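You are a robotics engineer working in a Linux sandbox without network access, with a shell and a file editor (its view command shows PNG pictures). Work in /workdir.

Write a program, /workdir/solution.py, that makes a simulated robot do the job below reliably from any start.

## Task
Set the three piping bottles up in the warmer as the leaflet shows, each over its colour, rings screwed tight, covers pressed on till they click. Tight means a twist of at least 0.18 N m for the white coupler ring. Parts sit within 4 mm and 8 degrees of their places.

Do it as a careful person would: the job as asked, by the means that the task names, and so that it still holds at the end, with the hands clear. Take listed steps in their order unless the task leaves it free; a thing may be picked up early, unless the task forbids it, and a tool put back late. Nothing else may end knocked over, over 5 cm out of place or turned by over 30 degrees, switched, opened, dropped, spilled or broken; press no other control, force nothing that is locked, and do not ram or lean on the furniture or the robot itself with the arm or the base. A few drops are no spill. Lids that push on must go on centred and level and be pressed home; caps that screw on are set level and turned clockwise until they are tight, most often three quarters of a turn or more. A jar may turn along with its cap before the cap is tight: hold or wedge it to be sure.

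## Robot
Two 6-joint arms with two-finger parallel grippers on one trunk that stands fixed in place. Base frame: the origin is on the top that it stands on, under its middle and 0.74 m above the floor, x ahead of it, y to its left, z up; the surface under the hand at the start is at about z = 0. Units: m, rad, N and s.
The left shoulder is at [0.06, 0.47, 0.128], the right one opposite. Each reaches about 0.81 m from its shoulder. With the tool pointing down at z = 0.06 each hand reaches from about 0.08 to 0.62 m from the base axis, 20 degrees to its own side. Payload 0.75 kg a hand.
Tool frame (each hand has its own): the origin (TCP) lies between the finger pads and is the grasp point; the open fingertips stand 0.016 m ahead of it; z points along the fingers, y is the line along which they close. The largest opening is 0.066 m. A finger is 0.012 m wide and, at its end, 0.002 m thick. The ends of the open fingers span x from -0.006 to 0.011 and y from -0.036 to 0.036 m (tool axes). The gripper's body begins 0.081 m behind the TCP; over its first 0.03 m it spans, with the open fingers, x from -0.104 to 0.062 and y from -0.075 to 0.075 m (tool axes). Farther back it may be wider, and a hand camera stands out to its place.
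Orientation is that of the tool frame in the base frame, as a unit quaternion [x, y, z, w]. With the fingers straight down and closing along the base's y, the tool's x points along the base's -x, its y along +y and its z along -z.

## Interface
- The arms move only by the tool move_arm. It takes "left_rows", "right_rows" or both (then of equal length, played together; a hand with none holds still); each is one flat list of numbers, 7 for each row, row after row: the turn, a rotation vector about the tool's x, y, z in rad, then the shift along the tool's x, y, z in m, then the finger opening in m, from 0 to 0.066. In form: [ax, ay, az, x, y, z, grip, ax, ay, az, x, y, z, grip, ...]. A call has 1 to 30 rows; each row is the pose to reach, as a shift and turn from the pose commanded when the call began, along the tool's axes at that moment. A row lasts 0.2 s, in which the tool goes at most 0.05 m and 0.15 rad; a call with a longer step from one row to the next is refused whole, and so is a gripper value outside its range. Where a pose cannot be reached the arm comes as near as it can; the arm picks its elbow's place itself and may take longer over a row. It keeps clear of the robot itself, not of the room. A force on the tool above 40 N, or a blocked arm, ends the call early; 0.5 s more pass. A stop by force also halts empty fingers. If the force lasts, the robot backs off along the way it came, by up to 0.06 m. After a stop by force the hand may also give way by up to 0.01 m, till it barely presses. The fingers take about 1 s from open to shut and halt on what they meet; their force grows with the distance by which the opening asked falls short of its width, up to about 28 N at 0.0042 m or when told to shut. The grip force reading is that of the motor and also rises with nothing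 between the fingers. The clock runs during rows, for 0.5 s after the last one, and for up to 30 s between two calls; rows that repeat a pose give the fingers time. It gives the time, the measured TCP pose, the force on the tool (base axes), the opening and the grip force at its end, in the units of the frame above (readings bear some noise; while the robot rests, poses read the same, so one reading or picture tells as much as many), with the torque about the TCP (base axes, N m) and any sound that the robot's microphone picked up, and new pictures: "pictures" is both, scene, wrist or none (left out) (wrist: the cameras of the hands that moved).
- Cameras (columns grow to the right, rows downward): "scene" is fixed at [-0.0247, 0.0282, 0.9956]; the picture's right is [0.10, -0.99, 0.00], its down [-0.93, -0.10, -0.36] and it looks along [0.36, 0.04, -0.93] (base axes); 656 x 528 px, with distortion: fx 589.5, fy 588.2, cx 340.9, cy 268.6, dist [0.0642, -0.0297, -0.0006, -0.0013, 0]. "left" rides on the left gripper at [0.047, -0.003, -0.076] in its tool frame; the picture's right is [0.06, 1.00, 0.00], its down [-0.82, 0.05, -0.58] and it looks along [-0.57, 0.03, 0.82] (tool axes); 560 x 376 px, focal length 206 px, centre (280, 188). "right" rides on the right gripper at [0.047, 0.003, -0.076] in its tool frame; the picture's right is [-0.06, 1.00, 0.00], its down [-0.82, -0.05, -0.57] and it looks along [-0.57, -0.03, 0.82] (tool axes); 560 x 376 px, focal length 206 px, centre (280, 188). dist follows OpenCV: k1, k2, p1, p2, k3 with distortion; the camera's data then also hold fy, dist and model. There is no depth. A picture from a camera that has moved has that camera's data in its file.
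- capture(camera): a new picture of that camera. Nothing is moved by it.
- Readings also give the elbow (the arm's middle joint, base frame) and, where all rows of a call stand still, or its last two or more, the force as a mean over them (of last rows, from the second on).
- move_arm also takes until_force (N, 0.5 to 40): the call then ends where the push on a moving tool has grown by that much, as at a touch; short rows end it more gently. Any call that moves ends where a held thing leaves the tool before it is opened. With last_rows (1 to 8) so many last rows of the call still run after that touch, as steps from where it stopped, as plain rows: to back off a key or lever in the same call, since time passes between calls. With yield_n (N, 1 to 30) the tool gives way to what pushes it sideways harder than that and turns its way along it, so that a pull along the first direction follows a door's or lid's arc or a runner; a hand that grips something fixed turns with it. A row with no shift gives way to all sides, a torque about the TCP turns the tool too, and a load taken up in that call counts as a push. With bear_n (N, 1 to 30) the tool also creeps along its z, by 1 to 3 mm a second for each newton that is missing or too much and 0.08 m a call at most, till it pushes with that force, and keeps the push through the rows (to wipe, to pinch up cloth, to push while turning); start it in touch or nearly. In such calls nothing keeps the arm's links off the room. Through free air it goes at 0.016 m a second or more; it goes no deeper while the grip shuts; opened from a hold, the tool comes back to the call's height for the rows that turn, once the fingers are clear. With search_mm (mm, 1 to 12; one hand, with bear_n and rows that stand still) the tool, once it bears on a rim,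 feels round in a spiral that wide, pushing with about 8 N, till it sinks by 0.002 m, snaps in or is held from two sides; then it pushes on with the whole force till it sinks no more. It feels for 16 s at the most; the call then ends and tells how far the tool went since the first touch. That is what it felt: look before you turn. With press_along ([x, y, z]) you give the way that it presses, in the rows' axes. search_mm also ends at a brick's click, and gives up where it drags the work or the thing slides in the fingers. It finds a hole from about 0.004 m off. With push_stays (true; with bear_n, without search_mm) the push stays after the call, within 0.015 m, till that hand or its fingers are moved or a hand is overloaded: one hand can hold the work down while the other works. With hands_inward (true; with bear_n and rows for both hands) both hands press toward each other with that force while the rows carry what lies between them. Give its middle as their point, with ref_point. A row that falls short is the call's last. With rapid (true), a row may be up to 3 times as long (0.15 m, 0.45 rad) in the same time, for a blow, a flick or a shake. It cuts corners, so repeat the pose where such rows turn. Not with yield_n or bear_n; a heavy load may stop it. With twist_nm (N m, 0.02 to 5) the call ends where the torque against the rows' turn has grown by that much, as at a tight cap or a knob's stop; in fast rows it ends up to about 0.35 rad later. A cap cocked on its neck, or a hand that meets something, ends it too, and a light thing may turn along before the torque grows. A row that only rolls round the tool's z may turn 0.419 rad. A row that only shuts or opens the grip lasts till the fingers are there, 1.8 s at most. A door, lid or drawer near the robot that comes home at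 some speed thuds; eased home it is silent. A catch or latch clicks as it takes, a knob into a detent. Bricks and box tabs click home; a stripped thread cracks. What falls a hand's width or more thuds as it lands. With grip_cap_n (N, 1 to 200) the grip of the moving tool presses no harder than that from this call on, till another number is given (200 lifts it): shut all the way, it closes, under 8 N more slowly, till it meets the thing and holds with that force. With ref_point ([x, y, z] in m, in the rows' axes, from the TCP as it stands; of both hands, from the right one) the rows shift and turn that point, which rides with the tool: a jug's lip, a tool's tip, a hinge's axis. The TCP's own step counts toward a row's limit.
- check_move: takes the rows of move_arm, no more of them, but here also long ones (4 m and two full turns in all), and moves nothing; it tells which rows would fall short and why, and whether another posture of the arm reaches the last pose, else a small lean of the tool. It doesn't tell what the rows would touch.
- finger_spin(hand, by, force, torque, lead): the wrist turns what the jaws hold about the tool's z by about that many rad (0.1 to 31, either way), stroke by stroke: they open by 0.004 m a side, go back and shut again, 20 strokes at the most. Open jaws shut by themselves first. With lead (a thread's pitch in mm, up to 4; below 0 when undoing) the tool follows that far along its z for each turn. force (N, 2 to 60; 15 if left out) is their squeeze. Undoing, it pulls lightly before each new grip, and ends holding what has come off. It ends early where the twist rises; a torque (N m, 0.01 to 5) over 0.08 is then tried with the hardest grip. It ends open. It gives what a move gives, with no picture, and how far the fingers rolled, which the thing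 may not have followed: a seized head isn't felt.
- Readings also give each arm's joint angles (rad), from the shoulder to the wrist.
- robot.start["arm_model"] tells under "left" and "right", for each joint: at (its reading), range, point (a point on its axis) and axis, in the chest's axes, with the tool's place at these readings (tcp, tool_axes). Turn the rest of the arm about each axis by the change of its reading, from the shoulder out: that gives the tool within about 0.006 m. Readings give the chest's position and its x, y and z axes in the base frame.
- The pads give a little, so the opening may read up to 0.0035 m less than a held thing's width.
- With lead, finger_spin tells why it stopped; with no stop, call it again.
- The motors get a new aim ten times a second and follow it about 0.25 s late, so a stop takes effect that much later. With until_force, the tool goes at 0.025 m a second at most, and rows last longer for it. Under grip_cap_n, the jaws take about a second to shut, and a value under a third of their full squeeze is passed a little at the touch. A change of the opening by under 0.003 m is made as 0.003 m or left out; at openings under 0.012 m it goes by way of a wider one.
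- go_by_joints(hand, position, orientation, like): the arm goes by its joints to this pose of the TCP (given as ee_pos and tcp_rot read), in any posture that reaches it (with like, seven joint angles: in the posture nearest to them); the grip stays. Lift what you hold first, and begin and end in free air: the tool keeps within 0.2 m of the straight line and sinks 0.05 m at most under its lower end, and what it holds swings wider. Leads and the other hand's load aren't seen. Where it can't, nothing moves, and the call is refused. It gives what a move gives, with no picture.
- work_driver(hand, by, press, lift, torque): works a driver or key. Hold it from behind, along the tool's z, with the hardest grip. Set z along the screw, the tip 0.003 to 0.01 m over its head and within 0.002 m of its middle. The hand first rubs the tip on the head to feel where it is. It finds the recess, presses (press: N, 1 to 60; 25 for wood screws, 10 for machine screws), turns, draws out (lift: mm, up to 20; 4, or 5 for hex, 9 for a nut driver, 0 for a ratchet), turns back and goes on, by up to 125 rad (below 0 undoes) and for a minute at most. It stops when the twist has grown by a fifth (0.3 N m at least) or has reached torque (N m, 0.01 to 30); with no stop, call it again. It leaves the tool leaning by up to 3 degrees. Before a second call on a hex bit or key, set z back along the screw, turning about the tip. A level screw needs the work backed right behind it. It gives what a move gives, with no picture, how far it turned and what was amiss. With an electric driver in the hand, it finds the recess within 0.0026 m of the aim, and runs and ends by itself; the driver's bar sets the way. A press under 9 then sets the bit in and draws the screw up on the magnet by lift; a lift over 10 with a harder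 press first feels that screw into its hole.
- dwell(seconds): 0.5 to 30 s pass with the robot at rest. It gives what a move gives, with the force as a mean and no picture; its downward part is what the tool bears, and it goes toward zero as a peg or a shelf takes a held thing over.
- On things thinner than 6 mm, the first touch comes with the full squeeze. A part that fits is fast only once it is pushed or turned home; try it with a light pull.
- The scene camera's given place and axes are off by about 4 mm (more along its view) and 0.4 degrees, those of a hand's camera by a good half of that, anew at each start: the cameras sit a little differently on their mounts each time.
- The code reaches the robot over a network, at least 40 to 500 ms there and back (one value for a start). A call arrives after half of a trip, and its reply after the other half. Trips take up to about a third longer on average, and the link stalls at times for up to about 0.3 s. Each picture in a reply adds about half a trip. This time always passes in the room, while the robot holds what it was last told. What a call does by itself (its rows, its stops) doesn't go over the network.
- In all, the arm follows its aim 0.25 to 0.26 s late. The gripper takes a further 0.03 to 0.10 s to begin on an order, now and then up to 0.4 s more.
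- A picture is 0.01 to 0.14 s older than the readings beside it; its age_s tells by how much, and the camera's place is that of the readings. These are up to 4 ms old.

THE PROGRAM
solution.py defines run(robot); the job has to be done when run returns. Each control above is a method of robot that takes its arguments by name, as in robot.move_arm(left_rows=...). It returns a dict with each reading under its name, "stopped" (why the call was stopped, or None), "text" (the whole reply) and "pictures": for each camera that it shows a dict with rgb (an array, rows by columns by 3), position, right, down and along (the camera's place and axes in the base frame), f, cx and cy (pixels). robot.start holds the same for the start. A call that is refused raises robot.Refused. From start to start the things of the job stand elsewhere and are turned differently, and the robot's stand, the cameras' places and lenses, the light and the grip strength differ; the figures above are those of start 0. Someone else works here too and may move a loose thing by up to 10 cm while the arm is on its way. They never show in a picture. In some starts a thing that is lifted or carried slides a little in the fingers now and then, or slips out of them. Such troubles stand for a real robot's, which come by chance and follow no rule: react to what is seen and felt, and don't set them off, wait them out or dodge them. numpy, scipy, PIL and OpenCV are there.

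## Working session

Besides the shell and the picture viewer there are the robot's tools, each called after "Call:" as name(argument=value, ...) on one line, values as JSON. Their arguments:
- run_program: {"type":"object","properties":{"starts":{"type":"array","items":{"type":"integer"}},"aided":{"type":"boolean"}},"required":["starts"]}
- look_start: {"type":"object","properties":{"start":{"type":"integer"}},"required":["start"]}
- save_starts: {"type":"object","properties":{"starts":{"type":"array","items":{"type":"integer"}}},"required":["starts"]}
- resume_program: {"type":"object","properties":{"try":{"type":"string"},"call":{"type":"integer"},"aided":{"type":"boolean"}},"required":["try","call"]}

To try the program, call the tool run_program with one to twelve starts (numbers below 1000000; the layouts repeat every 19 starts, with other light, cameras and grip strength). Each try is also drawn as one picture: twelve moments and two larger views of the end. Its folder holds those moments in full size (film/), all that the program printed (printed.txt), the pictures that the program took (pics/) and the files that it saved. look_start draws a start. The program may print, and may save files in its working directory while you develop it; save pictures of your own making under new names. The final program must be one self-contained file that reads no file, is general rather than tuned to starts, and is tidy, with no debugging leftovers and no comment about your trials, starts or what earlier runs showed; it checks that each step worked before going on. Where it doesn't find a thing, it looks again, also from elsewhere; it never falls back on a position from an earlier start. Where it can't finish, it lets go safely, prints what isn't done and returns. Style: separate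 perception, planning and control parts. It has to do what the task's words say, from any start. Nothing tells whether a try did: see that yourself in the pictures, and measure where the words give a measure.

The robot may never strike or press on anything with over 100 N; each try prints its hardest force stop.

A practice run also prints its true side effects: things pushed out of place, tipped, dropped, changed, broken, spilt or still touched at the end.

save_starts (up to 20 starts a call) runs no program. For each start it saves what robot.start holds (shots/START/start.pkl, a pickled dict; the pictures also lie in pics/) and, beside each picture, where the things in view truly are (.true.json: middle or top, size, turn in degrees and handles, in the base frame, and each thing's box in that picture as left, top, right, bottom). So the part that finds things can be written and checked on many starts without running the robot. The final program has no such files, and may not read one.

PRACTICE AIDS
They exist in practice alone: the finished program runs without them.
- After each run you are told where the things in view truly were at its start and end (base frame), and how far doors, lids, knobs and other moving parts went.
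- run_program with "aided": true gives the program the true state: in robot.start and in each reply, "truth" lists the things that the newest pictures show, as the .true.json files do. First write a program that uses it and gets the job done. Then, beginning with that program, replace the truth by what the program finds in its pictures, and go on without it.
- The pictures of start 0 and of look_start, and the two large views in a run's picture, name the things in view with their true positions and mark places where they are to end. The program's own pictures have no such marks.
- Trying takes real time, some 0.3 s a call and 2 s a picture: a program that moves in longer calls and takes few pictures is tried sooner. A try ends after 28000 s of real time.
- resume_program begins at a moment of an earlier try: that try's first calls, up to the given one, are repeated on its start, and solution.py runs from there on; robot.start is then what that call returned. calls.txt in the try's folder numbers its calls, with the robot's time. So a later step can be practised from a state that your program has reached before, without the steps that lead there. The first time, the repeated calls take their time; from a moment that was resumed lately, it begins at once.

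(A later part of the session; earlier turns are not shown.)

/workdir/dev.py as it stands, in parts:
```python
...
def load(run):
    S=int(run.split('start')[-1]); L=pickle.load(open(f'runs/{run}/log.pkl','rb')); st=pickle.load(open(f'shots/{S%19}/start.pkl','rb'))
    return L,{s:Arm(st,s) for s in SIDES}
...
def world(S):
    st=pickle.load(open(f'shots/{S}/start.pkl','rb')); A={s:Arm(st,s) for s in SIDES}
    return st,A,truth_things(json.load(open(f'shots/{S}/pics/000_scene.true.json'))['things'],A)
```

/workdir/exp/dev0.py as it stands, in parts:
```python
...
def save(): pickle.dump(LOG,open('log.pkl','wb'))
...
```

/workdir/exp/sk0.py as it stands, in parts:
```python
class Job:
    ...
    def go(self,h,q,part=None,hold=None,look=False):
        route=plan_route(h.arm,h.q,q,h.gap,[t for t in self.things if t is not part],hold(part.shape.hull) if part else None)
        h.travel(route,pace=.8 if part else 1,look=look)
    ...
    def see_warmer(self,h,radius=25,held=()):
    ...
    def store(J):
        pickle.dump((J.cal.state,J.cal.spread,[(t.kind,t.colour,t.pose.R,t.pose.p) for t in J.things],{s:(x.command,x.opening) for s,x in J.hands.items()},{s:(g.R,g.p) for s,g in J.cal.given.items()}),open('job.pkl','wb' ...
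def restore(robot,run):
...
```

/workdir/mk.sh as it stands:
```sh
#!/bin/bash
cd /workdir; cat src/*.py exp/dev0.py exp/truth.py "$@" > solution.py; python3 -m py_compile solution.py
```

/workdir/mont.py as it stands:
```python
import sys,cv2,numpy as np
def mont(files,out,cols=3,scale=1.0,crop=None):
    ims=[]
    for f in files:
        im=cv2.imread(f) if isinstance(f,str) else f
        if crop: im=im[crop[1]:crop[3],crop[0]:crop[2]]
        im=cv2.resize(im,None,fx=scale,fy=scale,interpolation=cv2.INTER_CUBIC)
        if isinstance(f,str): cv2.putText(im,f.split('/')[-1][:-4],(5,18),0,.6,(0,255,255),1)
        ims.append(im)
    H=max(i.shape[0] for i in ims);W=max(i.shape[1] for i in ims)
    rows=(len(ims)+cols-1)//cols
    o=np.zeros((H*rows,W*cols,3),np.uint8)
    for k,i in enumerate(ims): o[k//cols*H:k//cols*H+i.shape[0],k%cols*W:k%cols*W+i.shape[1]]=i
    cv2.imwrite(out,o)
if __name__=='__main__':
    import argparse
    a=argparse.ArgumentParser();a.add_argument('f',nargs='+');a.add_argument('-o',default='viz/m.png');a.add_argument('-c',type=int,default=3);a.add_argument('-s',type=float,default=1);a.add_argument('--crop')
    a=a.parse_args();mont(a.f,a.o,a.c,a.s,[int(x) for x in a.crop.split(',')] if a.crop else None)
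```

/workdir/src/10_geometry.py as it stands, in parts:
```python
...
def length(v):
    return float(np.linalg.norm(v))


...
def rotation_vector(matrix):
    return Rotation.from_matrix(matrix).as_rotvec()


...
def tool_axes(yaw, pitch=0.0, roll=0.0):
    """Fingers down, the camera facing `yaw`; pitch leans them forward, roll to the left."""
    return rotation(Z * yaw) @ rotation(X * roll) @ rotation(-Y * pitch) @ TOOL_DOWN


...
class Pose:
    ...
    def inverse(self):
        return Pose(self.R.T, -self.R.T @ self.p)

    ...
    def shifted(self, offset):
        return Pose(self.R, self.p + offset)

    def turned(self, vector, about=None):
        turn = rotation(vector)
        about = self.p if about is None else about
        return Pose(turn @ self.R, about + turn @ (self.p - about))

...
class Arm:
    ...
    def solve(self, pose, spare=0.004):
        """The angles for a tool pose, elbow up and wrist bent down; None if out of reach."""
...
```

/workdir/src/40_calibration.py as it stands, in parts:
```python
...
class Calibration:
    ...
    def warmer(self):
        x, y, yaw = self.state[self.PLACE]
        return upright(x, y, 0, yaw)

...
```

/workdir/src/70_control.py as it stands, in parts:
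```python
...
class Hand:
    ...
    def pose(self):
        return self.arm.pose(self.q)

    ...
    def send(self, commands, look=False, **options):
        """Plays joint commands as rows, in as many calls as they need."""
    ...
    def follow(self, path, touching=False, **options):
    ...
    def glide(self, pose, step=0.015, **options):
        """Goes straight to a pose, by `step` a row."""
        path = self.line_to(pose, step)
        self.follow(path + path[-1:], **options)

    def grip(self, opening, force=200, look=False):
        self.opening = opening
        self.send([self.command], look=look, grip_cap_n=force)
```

```bash
cd /workdir; cat exp/dev0.py exp/truth.py exp/sk0.py exp/e9.py dev.py t_v.py
```

```text
import pickle, time, os, sys
np.set_printoptions(precision=1,suppress=True,linewidth=200)
LOG=[]
OUT=open('log.txt','w')
def trace(*a): print(*a,file=OUT,flush=True)
def save(): pickle.dump(LOG,open('log.pkl','wb'))
def trace_call(h,options):
    r=h.reply; s=h.side; c=h.calibration
    f=sys._getframe(1); names=[]
    while f and f.f_code.co_name!='run': names.append(f.f_code.co_name); f=f.f_back
    tag='<'.join([n for n in names if n not in('send','follow')][:3])
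    LOG.append(dict(side=s,tag=tag,rep=r,q=h.q,command=h.command.copy(),raw=h.reading,state=c.state.copy(),mount=(c.mount(s).R,c.mount(s).p),options=dict(options),previous=getattr(h,'previous',None)))
    extra={k:v for k,v in r.items() if not k.startswith(('left','right','chest')) and k not in('stopped','text','clock','pictures','truth')}
    trace(len(LOG)-1,tag,s[0],'t=%.1f'%r['clock'],h.pose.p*1e3,'cmd',(h.arm.pose(h.command).p-h.arm.pose(h.reading).p)*1e3,'F',r[s+'_contact_force'],'T',r[s+'_ft_torque'],'gap',h.gap,r[s+'_finger_force'],r['stopped'] or '',extra or '')
def trace_fit(what,fit,expected,shape):
    LOG[-1].setdefault('fits',[]).append((what,fit.pose.R,fit.pose.p,fit.score))
    trace('   fit',what,'%.2f n=%d'%(fit.score,fit.count),(fit.pose(Z*shape.height/2)-expected(Z*shape.height/2))*1e3,np.degrees(rotation_vector(fit.pose.R@expected.R.T)))

def truth_things(T,arms):
    out=[]
    for t in T:
        n=t['name']; c=np.array(t['centre']); yaw=np.radians(t['yaw'])
        for key,kind,shape in (('warmer','warmer',WARMER),('bottle','bottle',BOTTLE),('steel','tip',TIP),('ring','ring',RING),('cover','cover',COVER),('block','block',BLOCK),('leaflet','leaflet',LEAFLET)):
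            if key in n:
                pose=lying(c,yaw,shape) if t['tilt']>45 else upright(c[0],c[1],max(0,t['foot_top_z'][0]),yaw)
                out.append(Thing(kind,shape,pose,n.split()[0] if kind=='bottle' else '')); break
    out.append(Thing('post',CAMERA_POST,upright(0,0)))
    out+=[Thing('foot',ARM_FOOT,upright(*a.shoulder[:2])) for a in arms.values()]
    return out

class Job:
    def __init__(self,robot):
        self.robot=robot; self.cal=Calibration(robot.start)
        self.hands={s:Hand(robot,s,self.cal) for s in SIDES}
        self.things=truth_things(robot.start['truth'],self.cal.arms)
        self.warmer=[t for t in self.things if t.kind=='warmer'][0]
        self.cal.place_warmer(self.warmer.pose,.001); self.stacks=[[],[],[]]
    def go(self,h,q,part=None,hold=None,look=False):
        route=plan_route(h.arm,h.q,q,h.gap,[t for t in self.things if t is not part],hold(part.shape.hull) if part else None)
        h.travel(route,pace=.8 if part else 1,look=look)
    def see_fingers(self,h):
        P=h.picture(False); T=h.pose
        f=fit_shape(P,Fingers(h.gap),T,[.003]*3+[.006]*3,reach=10,pivot=P.pose.p)
        G=free_twists(np.eye(3),T.p,P.pose.p); f.information=G.T@f.information@G
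        if f.score>.6: self.cal.see_fingers(h.side,h.q,f)
    def see_warmer(self,h,radius=25,held=()):
        P=h.masked() if False else h.picture(); g=self.cal.warmer; self.warmer.pose=g
        others=occluders(P,self.warmer,[t for t in self.things if t.kind=='bottle'])+list(held)
        sh,sc=best_shift(P,WARMER,g,radius,others); u=P.project(g(WARMER.centre)); R=turn_between(unit(P.ray(u)),unit(P.ray(u+sh)))
        f=fit_shape(P,WARMER,g.turned(rotation_vector(R),P.pose.p),[.01]*3+[.06]*3 if radius>10 else [.003]*3+[.01]*3,reach=8 if radius>10 else 5,others=others)
        trace_fit('warmer',f,g,WARMER)
        T=h.pose
        if f.score>.5 and self.cal.see_warmer(h.side,h.q,f):
            self.warmer.pose=self.cal.warmer
            return self.cal.warmer@f.pose.inverse@T
        trace('   rejected'); return T
    def calibrate(self,s,N=7):
        h=self.hands[s]; Q=[]; rng=np.random.default_rng(1)
        for g in (.04,.066): h.grip(g,look=True); self.see_fingers(h)
        for _ in range(5000):
            R=tool_axes(rng.uniform(-np.pi,np.pi),rng.choice([0,0,-.25,.4,.7]),rng.choice([0,0,0,.25,-.25]))
            look=R@unit([-.25,0,.95]); p=self.warmer.centre-look*rng.uniform(.2,.34)-R@[.047,0,-.075]
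            if p[2]<.14: continue
            q=h.arm.solve(Pose(R,p),.01)
            if q is None or abs(q[5])>2.6 or q[4]<.3 or room(h.arm,q,.066,self.things)<.04: continue
            Q.append(q)
            if len(Q)==N: break
        Q.sort(key=lambda q:q[5])
        for q in Q: self.go(h,q,look=True); self.see_warmer(h)
    def take(self,part,plan,force=200):
        h=self.hands[plan.side]; grip=GRIPS[part.kind]; hold=plan.hold
        rel=part.pose.inverse@plan.take.tool
        h.opening=grip.opening; self.go(h,plan.take.above,look=True)
        for dz,search in ((.022,.012),(0,.004),(None,.003)):
            f=measure(h.picture(),part,self.things,search,spin=.001 if part.kind in('tip','ring') else .1); trace_fit(part.kind,f,part.pose,part.shape)
            if f.score>.35: part.pose=f.pose
            level=part.pose.turned(rotation_vector(turn_between(part.pose.R[:,2],Z)) if part.pose.R[2,2]>.7 else np.zeros(3),part.centre)
            tool=level@rel
            trace('   err',(tool.p-h.pose.p)*1e3)
            if dz is not None: h.glide(tool.shifted(Z*dz),look=True)
        before=h.pose.inverse@part.pose
        h.grip(0,force,look=True)
        h.glide(h.pose.shifted(Z*STAND_OFF),look=True)
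        hold=Pose(before.R,before.p*[1,0,1]+[0,-(before.R@(Z*grip.height))[1],0])
        f=measure_held(h.picture(),part.shape,h.pose,hold); trace_fit('held '+part.kind,f,h.pose@hold,part.shape)
        hold=h.pose.inverse@f.pose; trace('   hold vs plan',(hold(Z*grip.height)-PAD)*1e3,np.degrees(rotation_vector(hold.R@plan.hold.R.T)))
        return hold
    def hover(self,part,plan,hold,goal,heights,tol=.0007):
        """goal: function giving the part's goal pose"""
        h=self.hands[plan.side]
        for k,dz in enumerate(heights):
            for it in range(5):
                T=self.see_warmer(h,8,[(part.shape,h.pose@hold)])
                place=min(spun(part.kind,goal()),key=lambda p:p.gap_to(T@hold)[1])
                if part.kind!='bottle': place=Pose(turn_between((T@hold).R[:,2],place.R[:,2])@(T@hold).R,place.p)
                want=place.shifted(Z*dz); err=want.p-(T@hold).p
                trace('   hover',dz,err*1e3,np.degrees(rotation_vector(want.R@(T@hold).R.T)))
                if it and length(err[:2])<(tol if k==len(heights)-1 else .003) and abs(err[2])<.003: break
                if it<4: h.glide(want@hold.inverse@T.inverse@h.pose,look=True)
        return T

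    def store(J):
        pickle.dump((J.cal.state,J.cal.spread,[(t.kind,t.colour,t.pose.R,t.pose.p) for t in J.things],{s:(x.command,x.opening) for s,x in J.hands.items()},{s:(g.R,g.p) for s,g in J.cal.given.items()}),open('job.pkl','wb'))
def restore(robot,run):
    S=int(run.split('start')[-1]); st=pickle.load(open(f'/workdir/shots/{S}/start.pkl','rb'))
    state,spread,things,hands,given=pickle.load(open(f'/workdir/runs/{run}/job.pkl','rb'))
    J=Job.__new__(Job); J.robot=robot; J.cal=Calibration(st); J.cal.state,J.cal.spread=state,spread
    J.cal.given={s:Pose(*g) for s,g in given.items()}
    J.hands={s:Hand(robot,s,J.cal) for s in SIDES}
    for s,h in J.hands.items(): h.command,h.opening=hands[s]
    SH=dict(warmer=WARMER,bottle=BOTTLE,tip=TIP,ring=RING,cover=COVER,block=BLOCK,leaflet=LEAFLET,post=CAMERA_POST,foot=ARM_FOOT)
    J.things=[Thing(k,SH[k],Pose(R,p),c) for k,c,R,p in things]; J.warmer=[t for t in J.things if t.kind=='warmer'][0]
    W=J.cal.warmer
    J.stacks=[sorted([t for t in J.things if t.kind in GRIPS and length((t.pose.p-W(X*(k-1)*.075))[:2])<.01],key=lambda t:list(GRIPS).index(t.kind)) for k in range(3)]
    return J

def run(robot):
  try:
    J=restore(robot,'011_start4'); h=J.hands['left']; A={'left':h.arm}
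    rings=[t for t in J.things if t.kind=='ring']
    for k,t in enumerate(rings[:2]):
        b=J.stacks[k][0]; goal=lambda: upright(*b.pose.p[:2],.0935)
        plan=plan_transfer(A,t,goal(),J.things,J.stacks[k],liking=lambda q:.3*(q[5]+2)**2)
        hold=J.take(t,plan); J.go(h,plan.give.above,t,hold,look=True)
        T=J.hover(t,plan,hold,goal,(.05,.026),tol=.001)
        def rep(n):
            T=J.see_warmer(h,8,[(t.shape,h.pose@hold)]); f=measure_held(h.picture(),RING,h.pose,hold); trace_fit('held ring',f,h.pose@hold,RING)
            print(n,((T@hold).p-goal().p)*1e3,h.reply['left_contact_force'],h.reply['left_ft_torque'],'q6 %.2f'%h.q[5],'lag6 %.0f'%((h.command-h.reading)[5]*1e3),h.reply['stopped'],h.reply['text'].split('clock')[0],h.reply['text'].split('chest axes')[1][50:]); return T
        h.glide(h.pose.shifted(-Z*.015),step=.004,look=True,touching=True); rep('d1')
        h.glide(h.pose.shifted(-Z*.014),step=.003,look=True,touching=True,until_force=6); T=rep('d2')
        if k==0:
            for i in range(2):
                r=robot.finger_spin(hand='left',by=9.,lead=2.,torque=.25); h.read(r); h.command=h.reading; h.opening=h.gap; trace_call(h,{}); rep('spin')
        else:
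            c=(h.pose@hold).p; P=h.pose
            for i in range(8):
                path=[h.arm.solve(P.turned(-Z*.125*(4*i+j+1),c).shifted(-Z*(.003+.0002*i))) for j in range(4)]
                if any(q is None for q in path): break
                h.follow(path,touching=True,look=True,twist_nm=.25); rep('turn')
                if h.reply['stopped']: break
        h.grip(.052,look=True); t.pose=goal(); h.glide(h.pose.shifted(Z*.05),look=True); T=J.see_warmer(h,8); P=h.picture(); P.pose=T@J.cal.mount('left')
        f=measure(P,t,J.things,.004,lift=.004,tilt=.03,spin=.001); trace_fit('ring',f,t.pose,RING); J.stacks[k].append(t)
    J.store()
  finally: save()
import glob,pickle,json,sys,time
for f in sorted(glob.glob('/workdir/src/*.py')): exec(compile(open(f).read(),f,'exec'))
np.set_printoptions(precision=2,suppress=True,linewidth=160)
from mont import mont
def draw(pic,items,scale=2,gamma=.7,crop=None):
    im=(255*(pic.rgb/255)**gamma).astype(np.uint8)[...,::-1].copy()
    im[pic.hidden>0]=im[pic.hidden>0]*.6+[60,0,0]
    im=cv2.resize(im,None,fx=scale,fy=scale,interpolation=cv2.INTER_CUBIC)
    for k,it in enumerate(items):
        o=visible_outline(pic,it[0],it[1],it[2] if len(it)>2 else ())
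        for u in o.pixels: cv2.circle(im,tuple((((u+.5)*scale-.5)*16).round().astype(int).tolist()),10 if scale<4 else 16,[(0,255,0),(0,0,255),(255,255,0),(255,0,255)][k%4],-1,cv2.LINE_AA,4)
    if crop is not None:
        c,r=crop; x,y=int(c[0]*scale),int(c[1]*scale); r=int(r*scale); im=np.pad(im,((r,r),(r,r),(0,0))); x=min(max(x,0),im.shape[1]-2*r);y=min(max(y,0),im.shape[0]-2*r); im=im[y:y+2*r,x:x+2*r].copy()
    return im
def tcp(rep,s): return Pose(Rotation.from_quat(rep[s+'_tcp_rot']).as_matrix(),np.array(rep[s+'_ee_pos']))
def truthpose(t): return upright(t['centre'][0],t['centre'][1],0,np.radians(t['yaw']))
def load(run):
    S=int(run.split('start')[-1]); L=pickle.load(open(f'runs/{run}/log.pkl','rb')); st=pickle.load(open(f'shots/{S%19}/start.pkl','rb'))
    return L,{s:Arm(st,s) for s in SIDES}
def pic_of(e,A,mask=True):
    s=e['side']; T=A[s].pose(e['q']); P=Picture(e['rep']['pictures'][s],T@Pose(*e['mount']))
    if mask:
        for h in Fingers(e['rep'][s+'_finger_gap']).hulls(): P.hidden|=P.silhouette(T(h),3)
    return P,T
exec(open('/workdir/exp/truth.py').read())
def world(S):
    st=pickle.load(open(f'shots/{S}/start.pkl','rb')); A={s:Arm(st,s) for s in SIDES}
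    return st,A,truth_things(json.load(open(f'shots/{S}/pics/000_scene.true.json'))['things'],A)
from dev import *
run=sys.argv[1]; L,A=load(run); out=[]
SH={'warmer':WARMER,'bottle':BOTTLE,'tip':TIP,'ring':RING,'cover':COVER,'neck':NECK}
sc=float(sys.argv[2]); cols=int(sys.argv[3])
for a in sys.argv[4:]:
    k=int(a.split(':')[0]); e=L[k]; P,T=pic_of(e,A,False)
    items=[(SH[w.split()[-1]],Pose(R,p)) for w,R,p,s in e.get('fits',[]) if w.split()[-1] in SH]
    r=int(a.split(':')[1]) if ':' in a else 0
    c=P.project(T([0,0,.02]))
    im=draw(P,items,scale=4 if r else 2,gamma=.7,crop=(c,r) if r else None); im=cv2.resize(im,None,fx=sc*(90/r/1.5 if r else .5),fy=sc*(90/r/1.5 if r else .5),interpolation=cv2.INTER_AREA)
    cv2.putText(im,str(k),(5,18),0,.6,(0,255,255),1); out.append(im)
mont(out,'viz/m.png',cols)
```

```bash
cd /workdir; cat runs/012_start4/printed.txt | head -80; cat runs/012_start4/log.txt | cut -c1-250 | head -120
```

```text
d1 [-0.3  0.2 12.5] [1.0, 0.0, 3.2] [0.13, 0.08, 0.01] q6 -1.52 lag6 0 None  0]]
d2 [-1.3  2.3  6.7] [-2.4, 1.9, -1.7] [-0.19, -0.27, -0.05] q6 -1.52 lag6 0 stopped in row 5 (left hand): the force on the tool changed by as much as was asked; the commanded pose now lies on the row's line, as far along as the tool got  0]]
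stopped in row 5 (left hand): the force on the tool changed by as much as was asked; the commanded pose now lies on the row's line, as far along as the tool got
spin [-0.2  0.8  6.2] [-0.2, 0.4, -0.2] [0.11, 0.02, -0.02] q6 1.23 lag6 0 None  0]]
fingers rolled: 9.006
strokes: 4
spin [-1.1 -0.7  4.9] [-1.6, 0.3, -0.7] [-0.01, -0.1, 0.0] q6 1.87 lag6 0 the twist at the wrist rose to the torque asked for  0]]
fingers rolled: 3.875
strokes: 3
stopped: the twist at the wrist rose to the torque asked for
d1 [ 1.1 -0.3 12.1] [0.8, 0.2, 4.9] [0.13, 0.12, 0.04] q6 -1.66 lag6 6 None  0]]
d2 [ 1.3  0.1 11.8] [-0.5, 2.2, -0.4] [-0.09, -0.09, -0.05] q6 -1.65 lag6 0 stopped in row 3 (left hand): the force on the tool changed by as much as was asked; the commanded pose now lies on the row's line, as far along as the tool got  0]]
stopped in row 3 (left hand): the force on the tool changed by as much as was asked; the commanded pose now lies on the row's line, as far along as the tool got
turn [1.5 0.2 8. ] [2.2, -4.2, 0.1] [0.17, 0.04, 0.02] q6 -1.14 lag6 9 None  0]]
turn [ 0.1 -1.   7. ] [1.8, -5.3, -1.4] [0.07, 0.08, 0.05] q6 -0.56 lag6 17 None  0]]
turn [-0.1 -1.   6.9] [1.8, -5.9, -1.0] [-0.09, -0.01, 0.05] q6 0.10 lag6 17 None  0]]
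turn [ 0.4 -1.6  6. ] [-4.7, 2.0, -0.3] [-0.03, -0.15, 0.03] q6 0.74 lag6 16 None  0]]
turn [ 0.1 -1.4  6. ] [-4.2, 2.6, -0.8] [0.03, -0.08, 0.06] q6 1.30 lag6 22 None  0]]
turn [-0.2 -2.1  5.1] [-5.3, 4.1, 1.4] [-0.18, 0.06, 0.13] q6 1.80 lag6 15 None  0]]
turn [ 0.1 -2.   5.9] [-5.5, 5.1, 2.9] [-0.19, 0.03, 0.08] q6 2.24 lag6 15 None  0]]
turn [ 0.3 -1.6  6. ] [-4.3, 3.9, 0.4] [-0.23, 0.0, 0.1] q6 2.66 lag6 16 None  0]]
0 travel<go<take l t=219.8 [467.9 112.3  72. ] cmd [ 2.3 -0.5 -2.1] F [-6.4, 6.3, -1.5] T [-0.05, -0.15, -0.01] gap 0.0559 0.1  
   fit ring 0.94 n=153 [-0.1 -1.9 -1.6] [ 0.3 -0.1 -0. ]
   err [  0.9  -3.2 -54.6]
1 glide<take l t=221.9 [468.5 107.3  39.4] cmd [-2.4  2.3 -8.8] F [1.6, -0.6, 2.9] T [0.05, 0.16, -0.04] gap 0.0559 0.1  
   fit ring 0.92 n=158 [0.5 0.4 1.2] [ 0.4 -0.  -0. ]
   err [  0.9   2.2 -20.8]
2 glide<take l t=223.8 [470.7 110.6  17.9] cmd [-1.6  2.9 -8.1] F [0.1, -0.3, 9.1] T [0.07, -0.06, 0.08] gap 0.0552 0.1  
   fit ring 0.89 n=164 [ 0.   0.4 -0.2] [ 0.4  0.  -0. ]
   err [-1.3 -0.7  0.5]
3 grip<take l t=225.7 [474.2 111.5  17.9] cmd [-3.8  1.1 -3. ] F [0.7, -0.3, 7.2] T [-0.03, -0.05, 0.04] gap 0.0357 23.3  
4 glide<take l t=227.9 [473.4 112.2  61.7] cmd [ 0.9 -3.2 20.2] F [1.5, -1.0, -3.8] T [-0.09, -0.17, 0.04] gap 0.0356 23.0  
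   fit held ring 0.58 n=116 [ 0.1 -0.5  0.5] [-1. -0.  0.]
   hold vs plan [-1.3  0.1 -1. ] [ -0.3  -0.4 -30.1]
5 travel<go l t=233.5 [327.9 224.7 168.4] cmd [-0.7 -0.8 -7.6] F [-0.1, -0.2, 2.2] T [0.14, 0.14, -0.01] gap 0.0356 22.8  
   fit warmer 0.87 n=108 [-0.8  0.4  0.7] [-0.   0.3  0.2]
   hover 0.05 [-0.1 -0.4 -6.5] [-0.1  0.6 -0. ]
6 glide<hover l t=235.2 [327.3 224.8 158.8] cmd [ 0.5  0.6 -3.7] F [-0.6, -0.3, 1.9] T [0.18, 0.09, -0.01] gap 0.0356 22.7  
   fit warmer 0.89 n=115 [-1.2 -0.5  0.3] [-0.2  0.4  0.1]
   hover 0.05 [ 0.5 -1.4  2.5] [-0.4 -0.  -0. ]
   fit warmer 0.89 n=115 [-1.2 -0.5  0.3] [-0.2  0.4  0.1]
   hover 0.026 [  0.5  -1.4 -21.5] [-0.4 -0.   0. ]
7 glide<hover l t=237.3 [327.2 224.7 134.6] cmd [ 0.1  0.5 -4. ] F [0.4, -0.9, 2.9] T [0.18, 0.07, -0.03] gap 0.0356 22.6  
   fit warmer 0.81 n=105 [-1.  -0.4  0.6] [0.1 0.3 0.3]
   hover 0.026 [ 0.6 -1.3  3.1] [ 0.1 -0.5 -0. ]
8 glide<hover l t=239.0 [326.8 224.3 137.1] cmd [ 1.4 -2.5  7.2] F [0.5, -0.7, -2.5] T [-0.05, -0.02, -0.01] gap 0.0356 23.0  
   fit warmer 0.84 n=105 [-0.8 -0.2  0.6] [0.1 0.3 0.3]
   hover 0.026 [ 1.  -0.7  0.6] [ 0.2 -0.  -0. ]
9 glide<hover l t=240.8 [328.2 223.7 138.9] cmd [ 0.2 -1.9 -3.3] F [-2.9, 3.1, -2.3] T [-0.16, -0.09, 0.0] gap 0.0356 23.0  
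   fit warmer 0.82 n=119 [-0.2  0.1  0.4] [0.1 0.2 0.3]
   hover 0.026 [ 0.   0.  -1.3] [0.4 0.3 0. ]
10 glide l t=243.1 [327.9 223.6 123.8] cmd [-1.4  0.7 -6.4] F [1.0, 0.0, 3.2] T [0.13, 0.08, 0.01] gap 0.0356 22.8  
   fit warmer 0.84 n=104 [-0.   0.1 -0.2] [0.3 0.  0.2]
   fit held ring 0.69 n=117 [ 0.  -0.  -0.1] [-0.3  0.2 -0. ]
11 glide l t=245.4 [327.2 225.2 118.3] cmd [0. 0. 0.] F [-2.4, 1.9, -1.7] T [-0.19, -0.27, -0.05] gap 0.0356 23.0 stopped in row 5 (left hand): the force on the tool changed by as much as was asked; the commanded pose now lies on the row's line, as f
   fit warmer 0.83 n=98 [0.3 0.1 0.1] [0.5 0.1 0.1]
   fit held ring 0.63 n=117 [ 0.   0.  -0.4] [ 0.  -0.2 -0. ]
12  l t=282.9 [328.2 224.6 116.8] cmd [0. 0. 0.] F [-0.2, 0.4, -0.2] T [0.11, 0.02, -0.02] gap 0.0658 0.0  {'fingers rolled': 9.006, 'strokes': 4}
   fit warmer 0.75 n=209 [-0.2 -0.5 -0.7] [-0.5  0.2 -0.2]
   fit held ring 0.58 n=161 [-1.6 -0.9 -3.7] [-0.1 -0.1 -0.1]
13  l t=311.2 [327.7 223.6 116.1] cmd [0. 0. 0.] F [-1.6, 0.3, -0.7] T [-0.01, -0.1, 0.0] gap 0.0547 0.1 the twist at the wrist rose to the torque asked for {'fingers rolled': 3.875, 'strokes': 3}
   fit warmer 0.73 n=115 [ 0.3  0.  -0.3] [-0.3  0.1  0. ]
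   fit held ring 0.57 n=165 [-0.7  0.8 -3.9] [ 0.3  0.2 -0.1]
14 grip l t=313.7 [327.4 223.3 116.1] cmd [0.3 0.3 0. ] F [1.0, -1.0, -0.2] T [0.04, -0.03, -0.03] gap 0.0518 0.0  
15 glide l t=315.9 [327.1 223.6 165.8] cmd [ 1.2 -0.6  7.1] F [0.2, 0.1, -3.1] T [-0.12, -0.09, 0.04] gap 0.0518 0.0  
   fit warmer 0.78 n=148 [0.1 0.2 0.7] [ 0.  -0.1  0.1]
   fit ring 0.89 n=128 [-1.9  0.3 -0.9] [ 0.8 -1.6 -0. ]
16 travel<go<take l t=320.3 [364.4 -26.6  70.6] cmd [ 1.6  1.5 -6.1] F [0.4, -1.0, 1.3] T [0.11, 0.15, 0.0] gap 0.0559 0.1  
   fit ring 0.88 n=158 [ 0.3 -2.6 -0.4] [ 0.3  0.1 -0. ]
   err [  5.4  -1.  -52. ]
17 glide<take l t=322.4 [369.  -27.1  37.6] cmd [ 1.1  2.6 -6.5] F [0.7, -1.7, 3.2] T [0.19, 0.08, 0.01] gap 0.0559 0.0  
   fit ring 0.82 n=167 [0.6 0.4 0.6] [ 0.1 -0.  -0. ]
   err [  1.4  -0.1 -18.4]
18 glide<take l t=324.3 [370.1 -28.3  20.5] cmd [  0.5   4.6 -10.8] F [-0.7, 2.1, 9.6] T [0.19, 0.38, -0.18] gap 0.0559 0.4  
   fit ring 0.84 n=169 [-0.1 -0.5  0.8] [ 0.1  0.  -0. ]
   err [ 0.2  0.6 -0.5]
19 grip<take l t=326.6 [369.9 -29.3  19.6] cmd [ 1.   4.4 -6.5] F [-4.1, 6.3, 5.9] T [-0.07, -0.14, 0.05] gap 0.036 22.7  
20 glide<take l t=328.9 [369.5 -28.   63.7] cmd [ 4.1 -1.  20.6] F [0.6, -0.5, -2.3] T [-0.16, -0.07, 0.0] gap 0.036 22.5  
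   fit held ring 0.70 n=120 [-0.6  1.2  0.3] [-0.2 -0.1  0. ]
   hold vs plan [ 1.8  0.  -0.2] [ 37.6   0.1 175.5]
21 travel<go l t=333.6 [250.6 227.5 170.3] cmd [ 1.2 -0.5 -8.8] F [0.8, -0.4, 2.4] T [0.13, 0.12, 0.08] gap 0.036 22.8  
   fit warmer 0.89 n=115 [ 0.3  0.1 -0.1] [ 0.  -0.   0.2]
   hover 0.05 [ 3.6  0.3 -7.8] [0.7 0.5 0. ]
22 glide<hover l t=335.3 [252.3 228.7 160.4] cmd [ 2.1  0.3 -4. ] F [-0.1, 0.2, 1.9] T [0.11, 0.05, 0.01] gap 0.036 22.7  
   fit warmer 0.88 n=102 [-0.2  0.4 -0. ] [0.1 0.1 0.2]
   hover 0.05 [ 2.  -0.9  2.3] [-0.3  0.   0. ]
   fit warmer 0.87 n=103 [-0.2  0.4 -0. ] [0.1 0.1 0.2]
   hover 0.026 [  1.9  -0.9 -21.7] [-0.3 -0.  -0. ]
23 glide<hover l t=337.2 [254.4 231.  136. ] cmd [ 0.6 -0.8 -3.2] F [-0.4, -0.8, 2.9] T [0.09, 0.12, 0.03] gap 0.036 23.1  
   fit warmer 0.81 n=107 [-0.2  0.1 -0.1] [0.2 0.1 0.2]
   hover 0.026 [-0.1 -3.8  2.6] [-0.1 -0.2  0. ]
24 glide<hover l t=338.9 [253.4 228.5 136. ] cmd [ 1.3 -3.3  1.4] F [-1.6, 4.3, -2.3] T [-0.16, 0.01, -0.02] gap 0.036 22.6  
   fit warmer 0.82 n=102 [-0.1 -0.3 -0.1] [ 0.  -0.1  0.2]
   hover 0.026 [ 0.7 -1.5  2.6] [-0.7 -0.4 -0. ]
25 glide<hover l t=340.5 [254.5 227.3 140.2] cmd [ 0.5 -3.2  4.5] F [0.5, -0.1, -1.3] T [0.14, 0.12, 0.01] gap 0.036 22.8  
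   fit warmer 0.82 n=98 [ 0.   0.4 -0.1] [0.2 0.2 0.2]
   hover 0.026 [-0.   0.3 -1.6] [0.2 0.4 0. ]
26 glide l t=342.8 [255.2 227.  124.8] cmd [-1.8  1.5 -5.4] F [0.8, 0.2, 4.9] T [0.13, 0.12, 0.04] gap 0.036 22.7  
   fit warmer 0.82 n=91 [-0.1  0.3  0. ] [0.4 0.1 0.2]
   fit held ring 0.54 n=121 [-0.3 -0.1  0. ] [-0.   0.3 -0. ]
27 glide l t=344.6 [255.2 227.7 124.3] cmd [0. 0. 0.] F [-0.5, 2.2, -0.4] T [-0.09, -0.09, -0.05] gap 0.036 22.7 stopped in row 3 (left hand): the force on the tool changed by as much as was asked; the commanded pose now lies on the row's line, as fa
   fit warmer 0.82 n=89 [-0.3  0.5 -0.1] [0.4 0.2 0.2]
   fit held ring 0.54 n=121 [-0.3 -0.2  0.1] [0.1 0.2 0. ]
28  l t=346.7 [255.5 227.4 120.9] cmd [-0.7  2.   1.8] F [2.2, -4.2, 0.1] T [0.17, 0.04, 0.02] gap 0.036 22.9  
   fit warmer 0.90 n=73 [-0.1 -0.3  0.2] [-0.1 -0.1  0. ]
   fit held ring 0.47 n=121 [-0.3  0.1  0. ] [ 0.  0. -0.]
29  l t=348.8 [254.2 225.8 119.6] cmd [0.5 3.3 2.8] F [1.8, -5.3, -1.4] T [0.07, 0.08, 0.05] gap 0.036 22.9  
   fit warmer 0.82 n=79 [-0.4 -0.6 -0. ] [-0.2  0.2 -0.2]
   fit held ring 0.48 n=121 [-0.3  0.2  0.1] [ 0.1 -0.  -0. ]
30  l t=350.9 [254.  225.9 119.6] cmd [-0.3  4.1  2.4] F [1.8, -5.9, -1.0] T [-0.09, -0.01, 0.05] gap 0.036 22.8  
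   fit warmer 0.86 n=134 [-0.1 -1.1  0.6] [-1.9 -0.6 -0.4]
   rejected
   fit held ring 0.37 n=121 [-0.1  0.3  0.1] [-0.3 -0.4 -0. ]
31  l t=353.0 [253.7 224.8 119.3] cmd [2.9 1.4 0.2] F [-4.7, 2.0, -0.3] T [-0.03, -0.15, 0.03] gap 0.036 22.7  
   fit warmer 0.69 n=154 [-0.5 -0.6  0.6] [-0.2 -0.1 -0.1]
   fit held ring 0.47 n=122 [ 0.1  0.3 -0.1] [-0.5 -0.  -0. ]
32  l t=355.2 [253.4 224.9 118.7] cmd [3.  1.3 0.5] F [-4.2, 2.6, -0.8] T [0.03, -0.08, 0.06] gap 0.036 22.5  
   fit warmer 0.75 n=150 [-0.   0.2  0. ] [ 0.6 -0.3  0.1]
   fit held ring 0.57 n=121 [ 0.1  0.2 -0.2] [-0.1 -0.2  0. ]
33  l t=357.6 [253.1 225.1 118.4] cmd [2.  0.6 0.3] F [-5.3, 4.1, 1.4] T [-0.18, 0.06, 0.13] gap 0.036 22.8  
   fit warmer 0.86 n=95 [0.  0.7 0.6] [ 0.2 -0.2 -0.1]
   fit held ring 0.58 n=120 [0.3 0.2 0. ] [ 0.8 -1.3 -0. ]
34  l t=359.7 [253.1 224.9 118.9] cmd [ 2.   1.  -0.5] F [-5.5, 5.1, 2.9] T [-0.19, 0.03, 0.08] gap 0.036 22.7  
   fit warmer 0.81 n=69 [-0.4 -0.6  0.3] [-0.3  0.  -0.2]
   fit held ring 0.43 n=121 [ 0.3  0.1 -0.1] [-0.3  1.   0. ]
35  l t=361.8 [253.2 225.4 118.3] cmd [ 1.8  0.6 -0.1] F [-4.3, 3.9, 0.4] T [-0.23, 0.0, 0.1] gap 0.036 23.0  
   fit warmer 0.77 n=76 [-0.5 -0.1 -0.3] [-0.  0. -0.]
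   fit held ring 0.55 n=122 [ 0.6 -0.1  0.4] [-0.6 -1.  -0. ]
36 grip l t=363.6 [255.1 226.2 118.7] cmd [-0.1 -0.1 -0.5] F [-2.7, 3.2, 0.1] T [0.0, 0.02, 0.0] gap 0.0519 0.0  
37 glide l t=365.8 [256.4 225.2 166.5] cmd [-0.9  0.3  8.2] F [-0.3, -0.3, -3.4] T [-0.15, -0.07, -0.03] gap 0.0519 0.1  
   fit warmer 0.84 n=120 [0.1 0.5 0.1] [ 0.2 -0.   0. ]
   fit ring 0.81 n=141 [-2.5  0.4  4.9] [-0.3 -1.7  0. ]
```

View /workdir/start0/pics/000_scene.png

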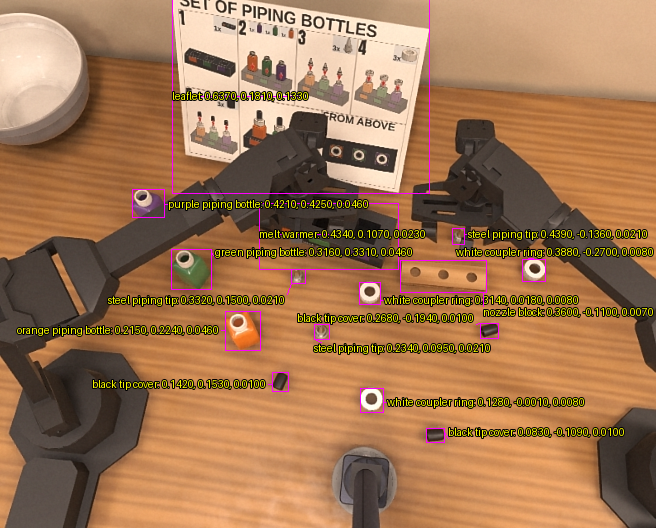

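```bash
cd /workdir; ls runs/012_start4 runs/012_start4/film | head -40; tail -5 runs/012_start4/calls.txt | cut -c1-200; python3 - <<'E'
import pickle
L=pickle.load(open('runs/012_start4/log.pkl','rb'))
print(L[13]['rep']['text'])
print(L[-1]['rep']['truth'][:3])
E
```

```text
runs/012_start4:
calls.txt
film
film.png
job.pkl
log.pkl
log.txt
pics
printed.txt
solution.py

runs/012_start4/film:
00_121s.png
01_135s.png
02_144s.png
03_160s.png
04_179s.png
05_190s.png
06_214s.png
07_226s.png
08_283s.png
09_329s.png
10_347s.png
11_366s.png
127 357.6 s move_arm
128 359.7 s move_arm
129 361.8 s move_arm
130 363.6 s move_arm
131 365.8 s move_arm
clock: 311.2
left_ee_pos: [0.3289, 0.2229, 0.1152]
left_tcp_rot: [0.971, 0.24, 0.009, -0.011]
left_contact_force: [-1.6, 0.3, -0.7]
left_mean force: [0.65, -0.45, 0.05]
left_ft_torque: [-0.01, -0.1, 0.0]
left_finger_gap: 0.0547
left_finger_force: 0.1
left_joint angles: [0.757, 0.091, 0.0, 1.843, -0.03, 1.216, -1.888]
left_elbow: [0.1231, 0.4111, 0.4209]
right_ee_pos: [0.1572, -0.7312, 0.2705]
right_tcp_rot: [0.566, 0.824, 0.015, -0.003]
right_contact_force: [0.1, -0.2, -0.9]
right_mean force: [0.1, -0.23, -0.19]
right_ft_torque: [-0.01, -0.03, 0.01]
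right_finger_gap: 0.0659
right_finger_force: 0.0
right_joint angles: [-1.229, -0.243, 0.0, 1.691, 0.019, 1.717, -0.021]
right_elbow: [0.0551, -0.4559, 0.4339]
chest position: [-0.0002, 0.0002, 0.1279]
chest axes: [[1.0, 0.0, 0.0], [0.0, 1.0, 0.0], [0.0, 0.0, 1.0]]
fingers rolled: 3.875
strokes: 3
stopped: the twist at the wrist rose to the torque asked for
[{'name': 'melt warmer', 'centre': [0.253, 0.228, 0.023], 'size': [0.24, 0.084, 0.046], 'yaw': 178.0, 'tilt': 0, 'foot_top_z': [0.0, 0.046]}, {'name': 'orange piping bottle', 'centre': [0.327, 0.225, 0.06], 'size': [0.04, 0.04, 0.092], 'yaw': 86.0, 'tilt': 0, 'foot_top_z': [0.014, 0.106]}, {'name': 'steel piping tip', 'centre': [0.327, 0.225, 0.119], 'size': [0.025, 0.025, 0.041], 'yaw': -140.0, 'tilt': 0, 'foot_top_z': [0.099, 0.14]}]
```

```bash
cd /workdir; python3 - <<'E'
import pickle
L=pickle.load(open('runs/012_start4/log.pkl','rb'))
for i,e in enumerate(L):
    T=e['rep'].get('truth',[])
    print(i,e['tag'],'q6 %.2f'%e['q'][5],[(t['name'].split()[-1],t['centre'],t['yaw'],t['tilt']) for t in T if ('ring' in t['name'] and t['centre'][2]>.05) or 'green' in t['name'] and i>25])
E
```

```text
0 travel<go<take q6 0.87 []
1 glide<take q6 0.86 []
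2 glide<take q6 0.87 []
3 grip<take q6 0.88 []
4 glide<take q6 0.87 [('ring', [0.474, 0.113, 0.052], -60.0, 1)]
5 travel<go q6 -1.52 [('ring', [0.328, 0.224, 0.159], 76.0, 0)]
6 glide<hover q6 -1.52 [('ring', [0.328, 0.225, 0.15], 76.0, 0)]
7 glide<hover q6 -1.51 [('ring', [0.327, 0.225, 0.125], 76.0, 1)]
8 glide<hover q6 -1.52 [('ring', [0.327, 0.224, 0.128], 76.0, 0)]
9 glide<hover q6 -1.52 [('ring', [0.328, 0.223, 0.129], 76.0, 1)]
10 glide q6 -1.52 [('ring', [0.327, 0.223, 0.115], 76.0, 0)]
11 glide q6 -1.52 [('ring', [0.327, 0.225, 0.109], 76.0, 0)]
12  q6 1.23 [('ring', [0.327, 0.225, 0.104], -77.0, 0)]
13  q6 1.87 [('ring', [0.327, 0.225, 0.102], 63.0, 0)]
14 grip q6 1.87 [('ring', [0.327, 0.225, 0.102], 63.0, 0)]
15 glide q6 1.87 [('ring', [0.327, 0.225, 0.102], 63.0, 0)]
16 travel<go<take q6 0.10 [('ring', [0.327, 0.225, 0.102], 63.0, 0)]
17 glide<take q6 0.10 [('ring', [0.327, 0.225, 0.102], 63.0, 0)]
18 glide<take q6 0.11 [('ring', [0.327, 0.225, 0.102], 63.0, 0)]
19 grip<take q6 0.11 [('ring', [0.327, 0.225, 0.102], 63.0, 0)]
20 glide<take q6 0.11 [('ring', [0.327, 0.225, 0.102], 63.0, 0), ('ring', [0.369, -0.025, 0.051], 117.0, 1)]
21 travel<go q6 -1.62 [('ring', [0.327, 0.225, 0.102], 63.0, 0), ('ring', [0.249, 0.227, 0.159], -149.0, 0)]
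22 glide<hover q6 -1.62 [('ring', [0.327, 0.225, 0.102], 63.0, 0), ('ring', [0.251, 0.228, 0.149], -149.0, 1)]
23 glide<hover q6 -1.62 [('ring', [0.327, 0.225, 0.102], 63.0, 0), ('ring', [0.253, 0.231, 0.125], -149.0, 1)]
24 glide<hover q6 -1.63 [('ring', [0.327, 0.225, 0.102], 63.0, 0), ('ring', [0.252, 0.229, 0.125], -149.0, 1)]
25 glide<hover q6 -1.63 [('ring', [0.327, 0.225, 0.102], 63.0, 0), ('ring', [0.253, 0.227, 0.129], -149.0, 0)]
26 glide q6 -1.66 [('bottle', [0.254, 0.228, 0.06], 178.0, 0), ('ring', [0.327, 0.225, 0.102], 63.0, 0), ('ring', [0.254, 0.227, 0.113], -149.0, 1)]
27 glide q6 -1.65 [('bottle', [0.254, 0.229, 0.06], 178.0, 0), ('ring', [0.327, 0.225, 0.102], 63.0, 0), ('ring', [0.254, 0.227, 0.113], -149.0, 1)]
28  q6 -1.14 [('bottle', [0.253, 0.229, 0.06], 178.0, 0), ('ring', [0.327, 0.225, 0.102], 63.0, 0), ('ring', [0.254, 0.228, 0.11], -177.0, 1)]
29  q6 -0.56 [('bottle', [0.253, 0.228, 0.06], 174.0, 0), ('ring', [0.327, 0.225, 0.102], 63.0, 0), ('ring', [0.253, 0.228, 0.109], 154.0, 0)]
30  q6 0.10 [('bottle', [0.253, 0.229, 0.06], 175.0, 0), ('ring', [0.327, 0.225, 0.102], 63.0, 0), ('ring', [0.253, 0.229, 0.108], 125.0, 0)]
31  q6 0.74 [('bottle', [0.253, 0.228, 0.06], 176.0, 1), ('ring', [0.327, 0.225, 0.102], 63.0, 0), ('ring', [0.254, 0.228, 0.108], 97.0, 1)]
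32  q6 1.30 [('bottle', [0.254, 0.227, 0.06], 177.0, 1), ('ring', [0.327, 0.225, 0.102], 63.0, 0), ('ring', [0.254, 0.227, 0.108], 68.0, 1)]
33  q6 1.80 [('bottle', [0.254, 0.227, 0.06], 177.0, 1), ('ring', [0.327, 0.225, 0.102], 63.0, 0), ('ring', [0.255, 0.227, 0.108], 39.0, 1)]
34  q6 2.24 [('bottle', [0.254, 0.227, 0.061], 178.0, 2), ('ring', [0.327, 0.225, 0.102], 63.0, 0), ('ring', [0.255, 0.227, 0.108], 11.0, 2)]
35  q6 2.66 [('bottle', [0.254, 0.227, 0.061], 178.0, 2), ('ring', [0.327, 0.225, 0.102], 63.0, 0), ('ring', [0.256, 0.226, 0.108], -18.0, 2)]
36 grip q6 2.68 [('bottle', [0.253, 0.228, 0.06], 178.0, 0), ('ring', [0.327, 0.225, 0.102], 63.0, 0), ('ring', [0.253, 0.228, 0.107], -18.0, 0)]
37 glide q6 2.66 [('bottle', [0.253, 0.228, 0.06], 178.0, 0), ('ring', [0.327, 0.225, 0.102], 63.0, 0), ('ring', [0.253, 0.228, 0.107], -18.0, 0)]
```

```bash
cd /workdir; cat > t_r.py <<'E'
from dev import *
for S in range(19):
    st,A,T=world(S); W=[t for t in T if t.kind=='warmer'][0]; row=[]
    for k in (-1,0,1):
        p=W.pose([k*.075,0,.112]); r=[]
        for s,a in A.items():
            d=(p-a.shoulder); yaw=np.arctan2(d[1],d[0])
            m=next((l for l in range(0,60,2) if a.solve(Pose(tool_axes(yaw,np.radians(l)),p+Z*.03),.006) is not None),99)
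            r.append((m,round(length(d[:2]),2)))
        row.append(r)
    print(S,A['left'].shoulder,row)
print(A['left'].upper,A['left'].fore,A['left'].hand)
E
python3 t_r.py
```

```text
0 [0.06 0.47 0.13] [[(0, 0.49), (99, 0.76)], [(0, 0.52), (36, 0.69)], [(2, 0.56), (16, 0.62)]]
1 [0.06 0.47 0.13] [[(0, 0.44), (52, 0.74)], [(0, 0.43), (32, 0.67)], [(0, 0.44), (12, 0.6)]]
2 [0.06 0.47 0.13] [[(0, 0.34), (32, 0.67)], [(0, 0.28), (54, 0.74)], [(0, 0.22), (99, 0.82)]]
3 [0.06 0.47 0.13] [[(0, 0.47), (18, 0.62)], [(0, 0.41), (18, 0.62)], [(0, 0.36), (18, 0.62)]]
4 [0.06 0.47 0.13] [[(0, 0.36), (54, 0.74)], [(0, 0.31), (46, 0.72)], [(0, 0.27), (42, 0.71)]]
5 [0.06 0.47 0.13] [[(0, 0.4), (30, 0.66)], [(0, 0.47), (14, 0.61)], [(0, 0.55), (0, 0.55)]]
6 [0.06 0.47 0.13] [[(0, 0.53), (52, 0.74)], [(0, 0.47), (42, 0.71)], [(0, 0.41), (34, 0.68)]]
7 [0.06 0.47 0.13] [[(0, 0.38), (48, 0.73)], [(0, 0.34), (38, 0.69)], [(0, 0.32), (30, 0.66)]]
8 [0.06 0.47 0.13] [[(0, 0.38), (16, 0.61)], [(0, 0.33), (20, 0.63)], [(0, 0.29), (24, 0.65)]]
9 [0.06 0.47 0.13] [[(0, 0.47), (0, 0.49)], [(0, 0.48), (0, 0.51)], [(0, 0.51), (0, 0.55)]]
10 [0.06 0.47 0.13] [[(18, 0.62), (26, 0.65)], [(0, 0.55), (24, 0.65)], [(0, 0.48), (26, 0.65)]]
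11 [0.06 0.47 0.13] [[(0, 0.4), (36, 0.69)], [(0, 0.46), (16, 0.62)], [(0, 0.52), (0, 0.55)]]
12 [0.06 0.47 0.13] [[(0, 0.27), (36, 0.69)], [(0, 0.28), (50, 0.73)], [(0, 0.3), (99, 0.78)]]
13 [0.06 0.47 0.13] [[(0, 0.45), (14, 0.6)], [(0, 0.52), (0, 0.54)], [(10, 0.59), (0, 0.49)]]
14 [0.06 0.47 0.13] [[(0, 0.49), (0, 0.47)], [(0, 0.49), (0, 0.51)], [(0, 0.5), (0, 0.55)]]
15 [0.06 0.47 0.13] [[(0, 0.5), (0, 0.55)], [(0, 0.54), (6, 0.58)], [(10, 0.59), (14, 0.61)]]
16 [0.06 0.47 0.13] [[(0, 0.53), (0, 0.55)], [(6, 0.57), (8, 0.59)], [(18, 0.62), (22, 0.64)]]
17 [0.06 0.47 0.13] [[(0, 0.44), (48, 0.73)], [(0, 0.38), (44, 0.71)], [(0, 0.32), (40, 0.7)]]
18 [0.06 0.47 0.13] [[(0, 0.43), (24, 0.65)], [(0, 0.5), (6, 0.58)], [(2, 0.57), (0, 0.52)]]
0.30587456579454264 0.29994414480032777 0.19972796499238657
```

```bash
cd /workdir; cat > exp/e10.py <<'E'

def tr(h,names):
    return [(t['name'].split()[-1],t['centre'],t['yaw'],t['tilt']) for t in h.reply.get('truth',[]) if any(n in t['name'] for n in names) and (t['centre'][2]>.05 or 'warmer' in t['name'])]
def onto(J,h,t,tool):
    h.opening=.054; J.go(h,h.arm.solve(tool.shifted(Z*.05)),look=True)
    for dz in (.025,0,0):
        T=J.see_warmer(h,8); h.glide(tool.shifted(Z*dz)@T.inverse@h.pose,look=True)
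    h.grip(0,look=True)
def run(robot):
  try:
    J=restore(robot,'012_start4'); h=J.hands['left']; a=h.arm
    # ring 1: leaned strokes
    t=J.stacks[1][2]; c=J.cal.warmer(Z*.1085)
    yaw0=np.arctan2(*(c-a.shoulder)[1::-1])
    done=False
    for stroke in range(7):
        R=tool_axes(yaw0+1.0,np.radians(24)); onto(J,h,t,Pose(R,c-R@[0,0,.010]))
        P=h.pose; cc=P([0,0,.010])
        print('gripped',tr(h,['ring','green','warmer'])[-3:])
        for i in range(2):
            path=[a.solve(P.turned(-Z*.1*(10*i+j+1),cc).shifted(-Z*.003*.1*(10*i+j+1)/6.28)) for j in range(10)]
            h.follow(path,touching=True,look=True,twist_nm=.25)
            print(' ',h.reply['left_contact_force'],h.reply['left_ft_torque'],'turned %.2f'%rotation_vector(h.pose.R@P.R.T)[2],(h.command-h.reading)*1e3,(h.reply['stopped'] or '')[:60],tr(h,['ring','green'])[-2:])
            if h.reply['stopped']: done=True; break
        c=c-Z*.001
        h.grip(.054); h.glide(h.pose.shifted(Z*.04))
        if done: break
    # ring 0: torque-angle curve
    t=J.stacks[0][2]; c=J.cal.warmer([-.075,0,.103]); R=tool_axes(yaw0+1.0); onto(J,h,t,Pose(R,c-R@[0,0,.010]))
    cmd=h.command.copy()
    for i in range(22):
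        cmd=cmd+np.array([0,0,0,0,0,.03 if i<16 else .1]); h.send([cmd,cmd],look=True)
        print(i,h.reply['left_ft_torque'],'q6 %.3f'%h.reading[5],'lag %.0f'%((h.command-h.reading)[5]*1e3),[x[2] for x in tr(h,['ring','orange','warmer'])],{k:v for k,v in h.reply.items() if not k.startswith(('left','right','chest')) and k not in('text','clock','pictures','truth')})
    h.grip(.054); h.glide(h.pose.shifted(Z*.04))
    J.store()
  finally: save()
E
./mk.sh exp/sk0.py exp/e10.py
```

```text
(no output)
```

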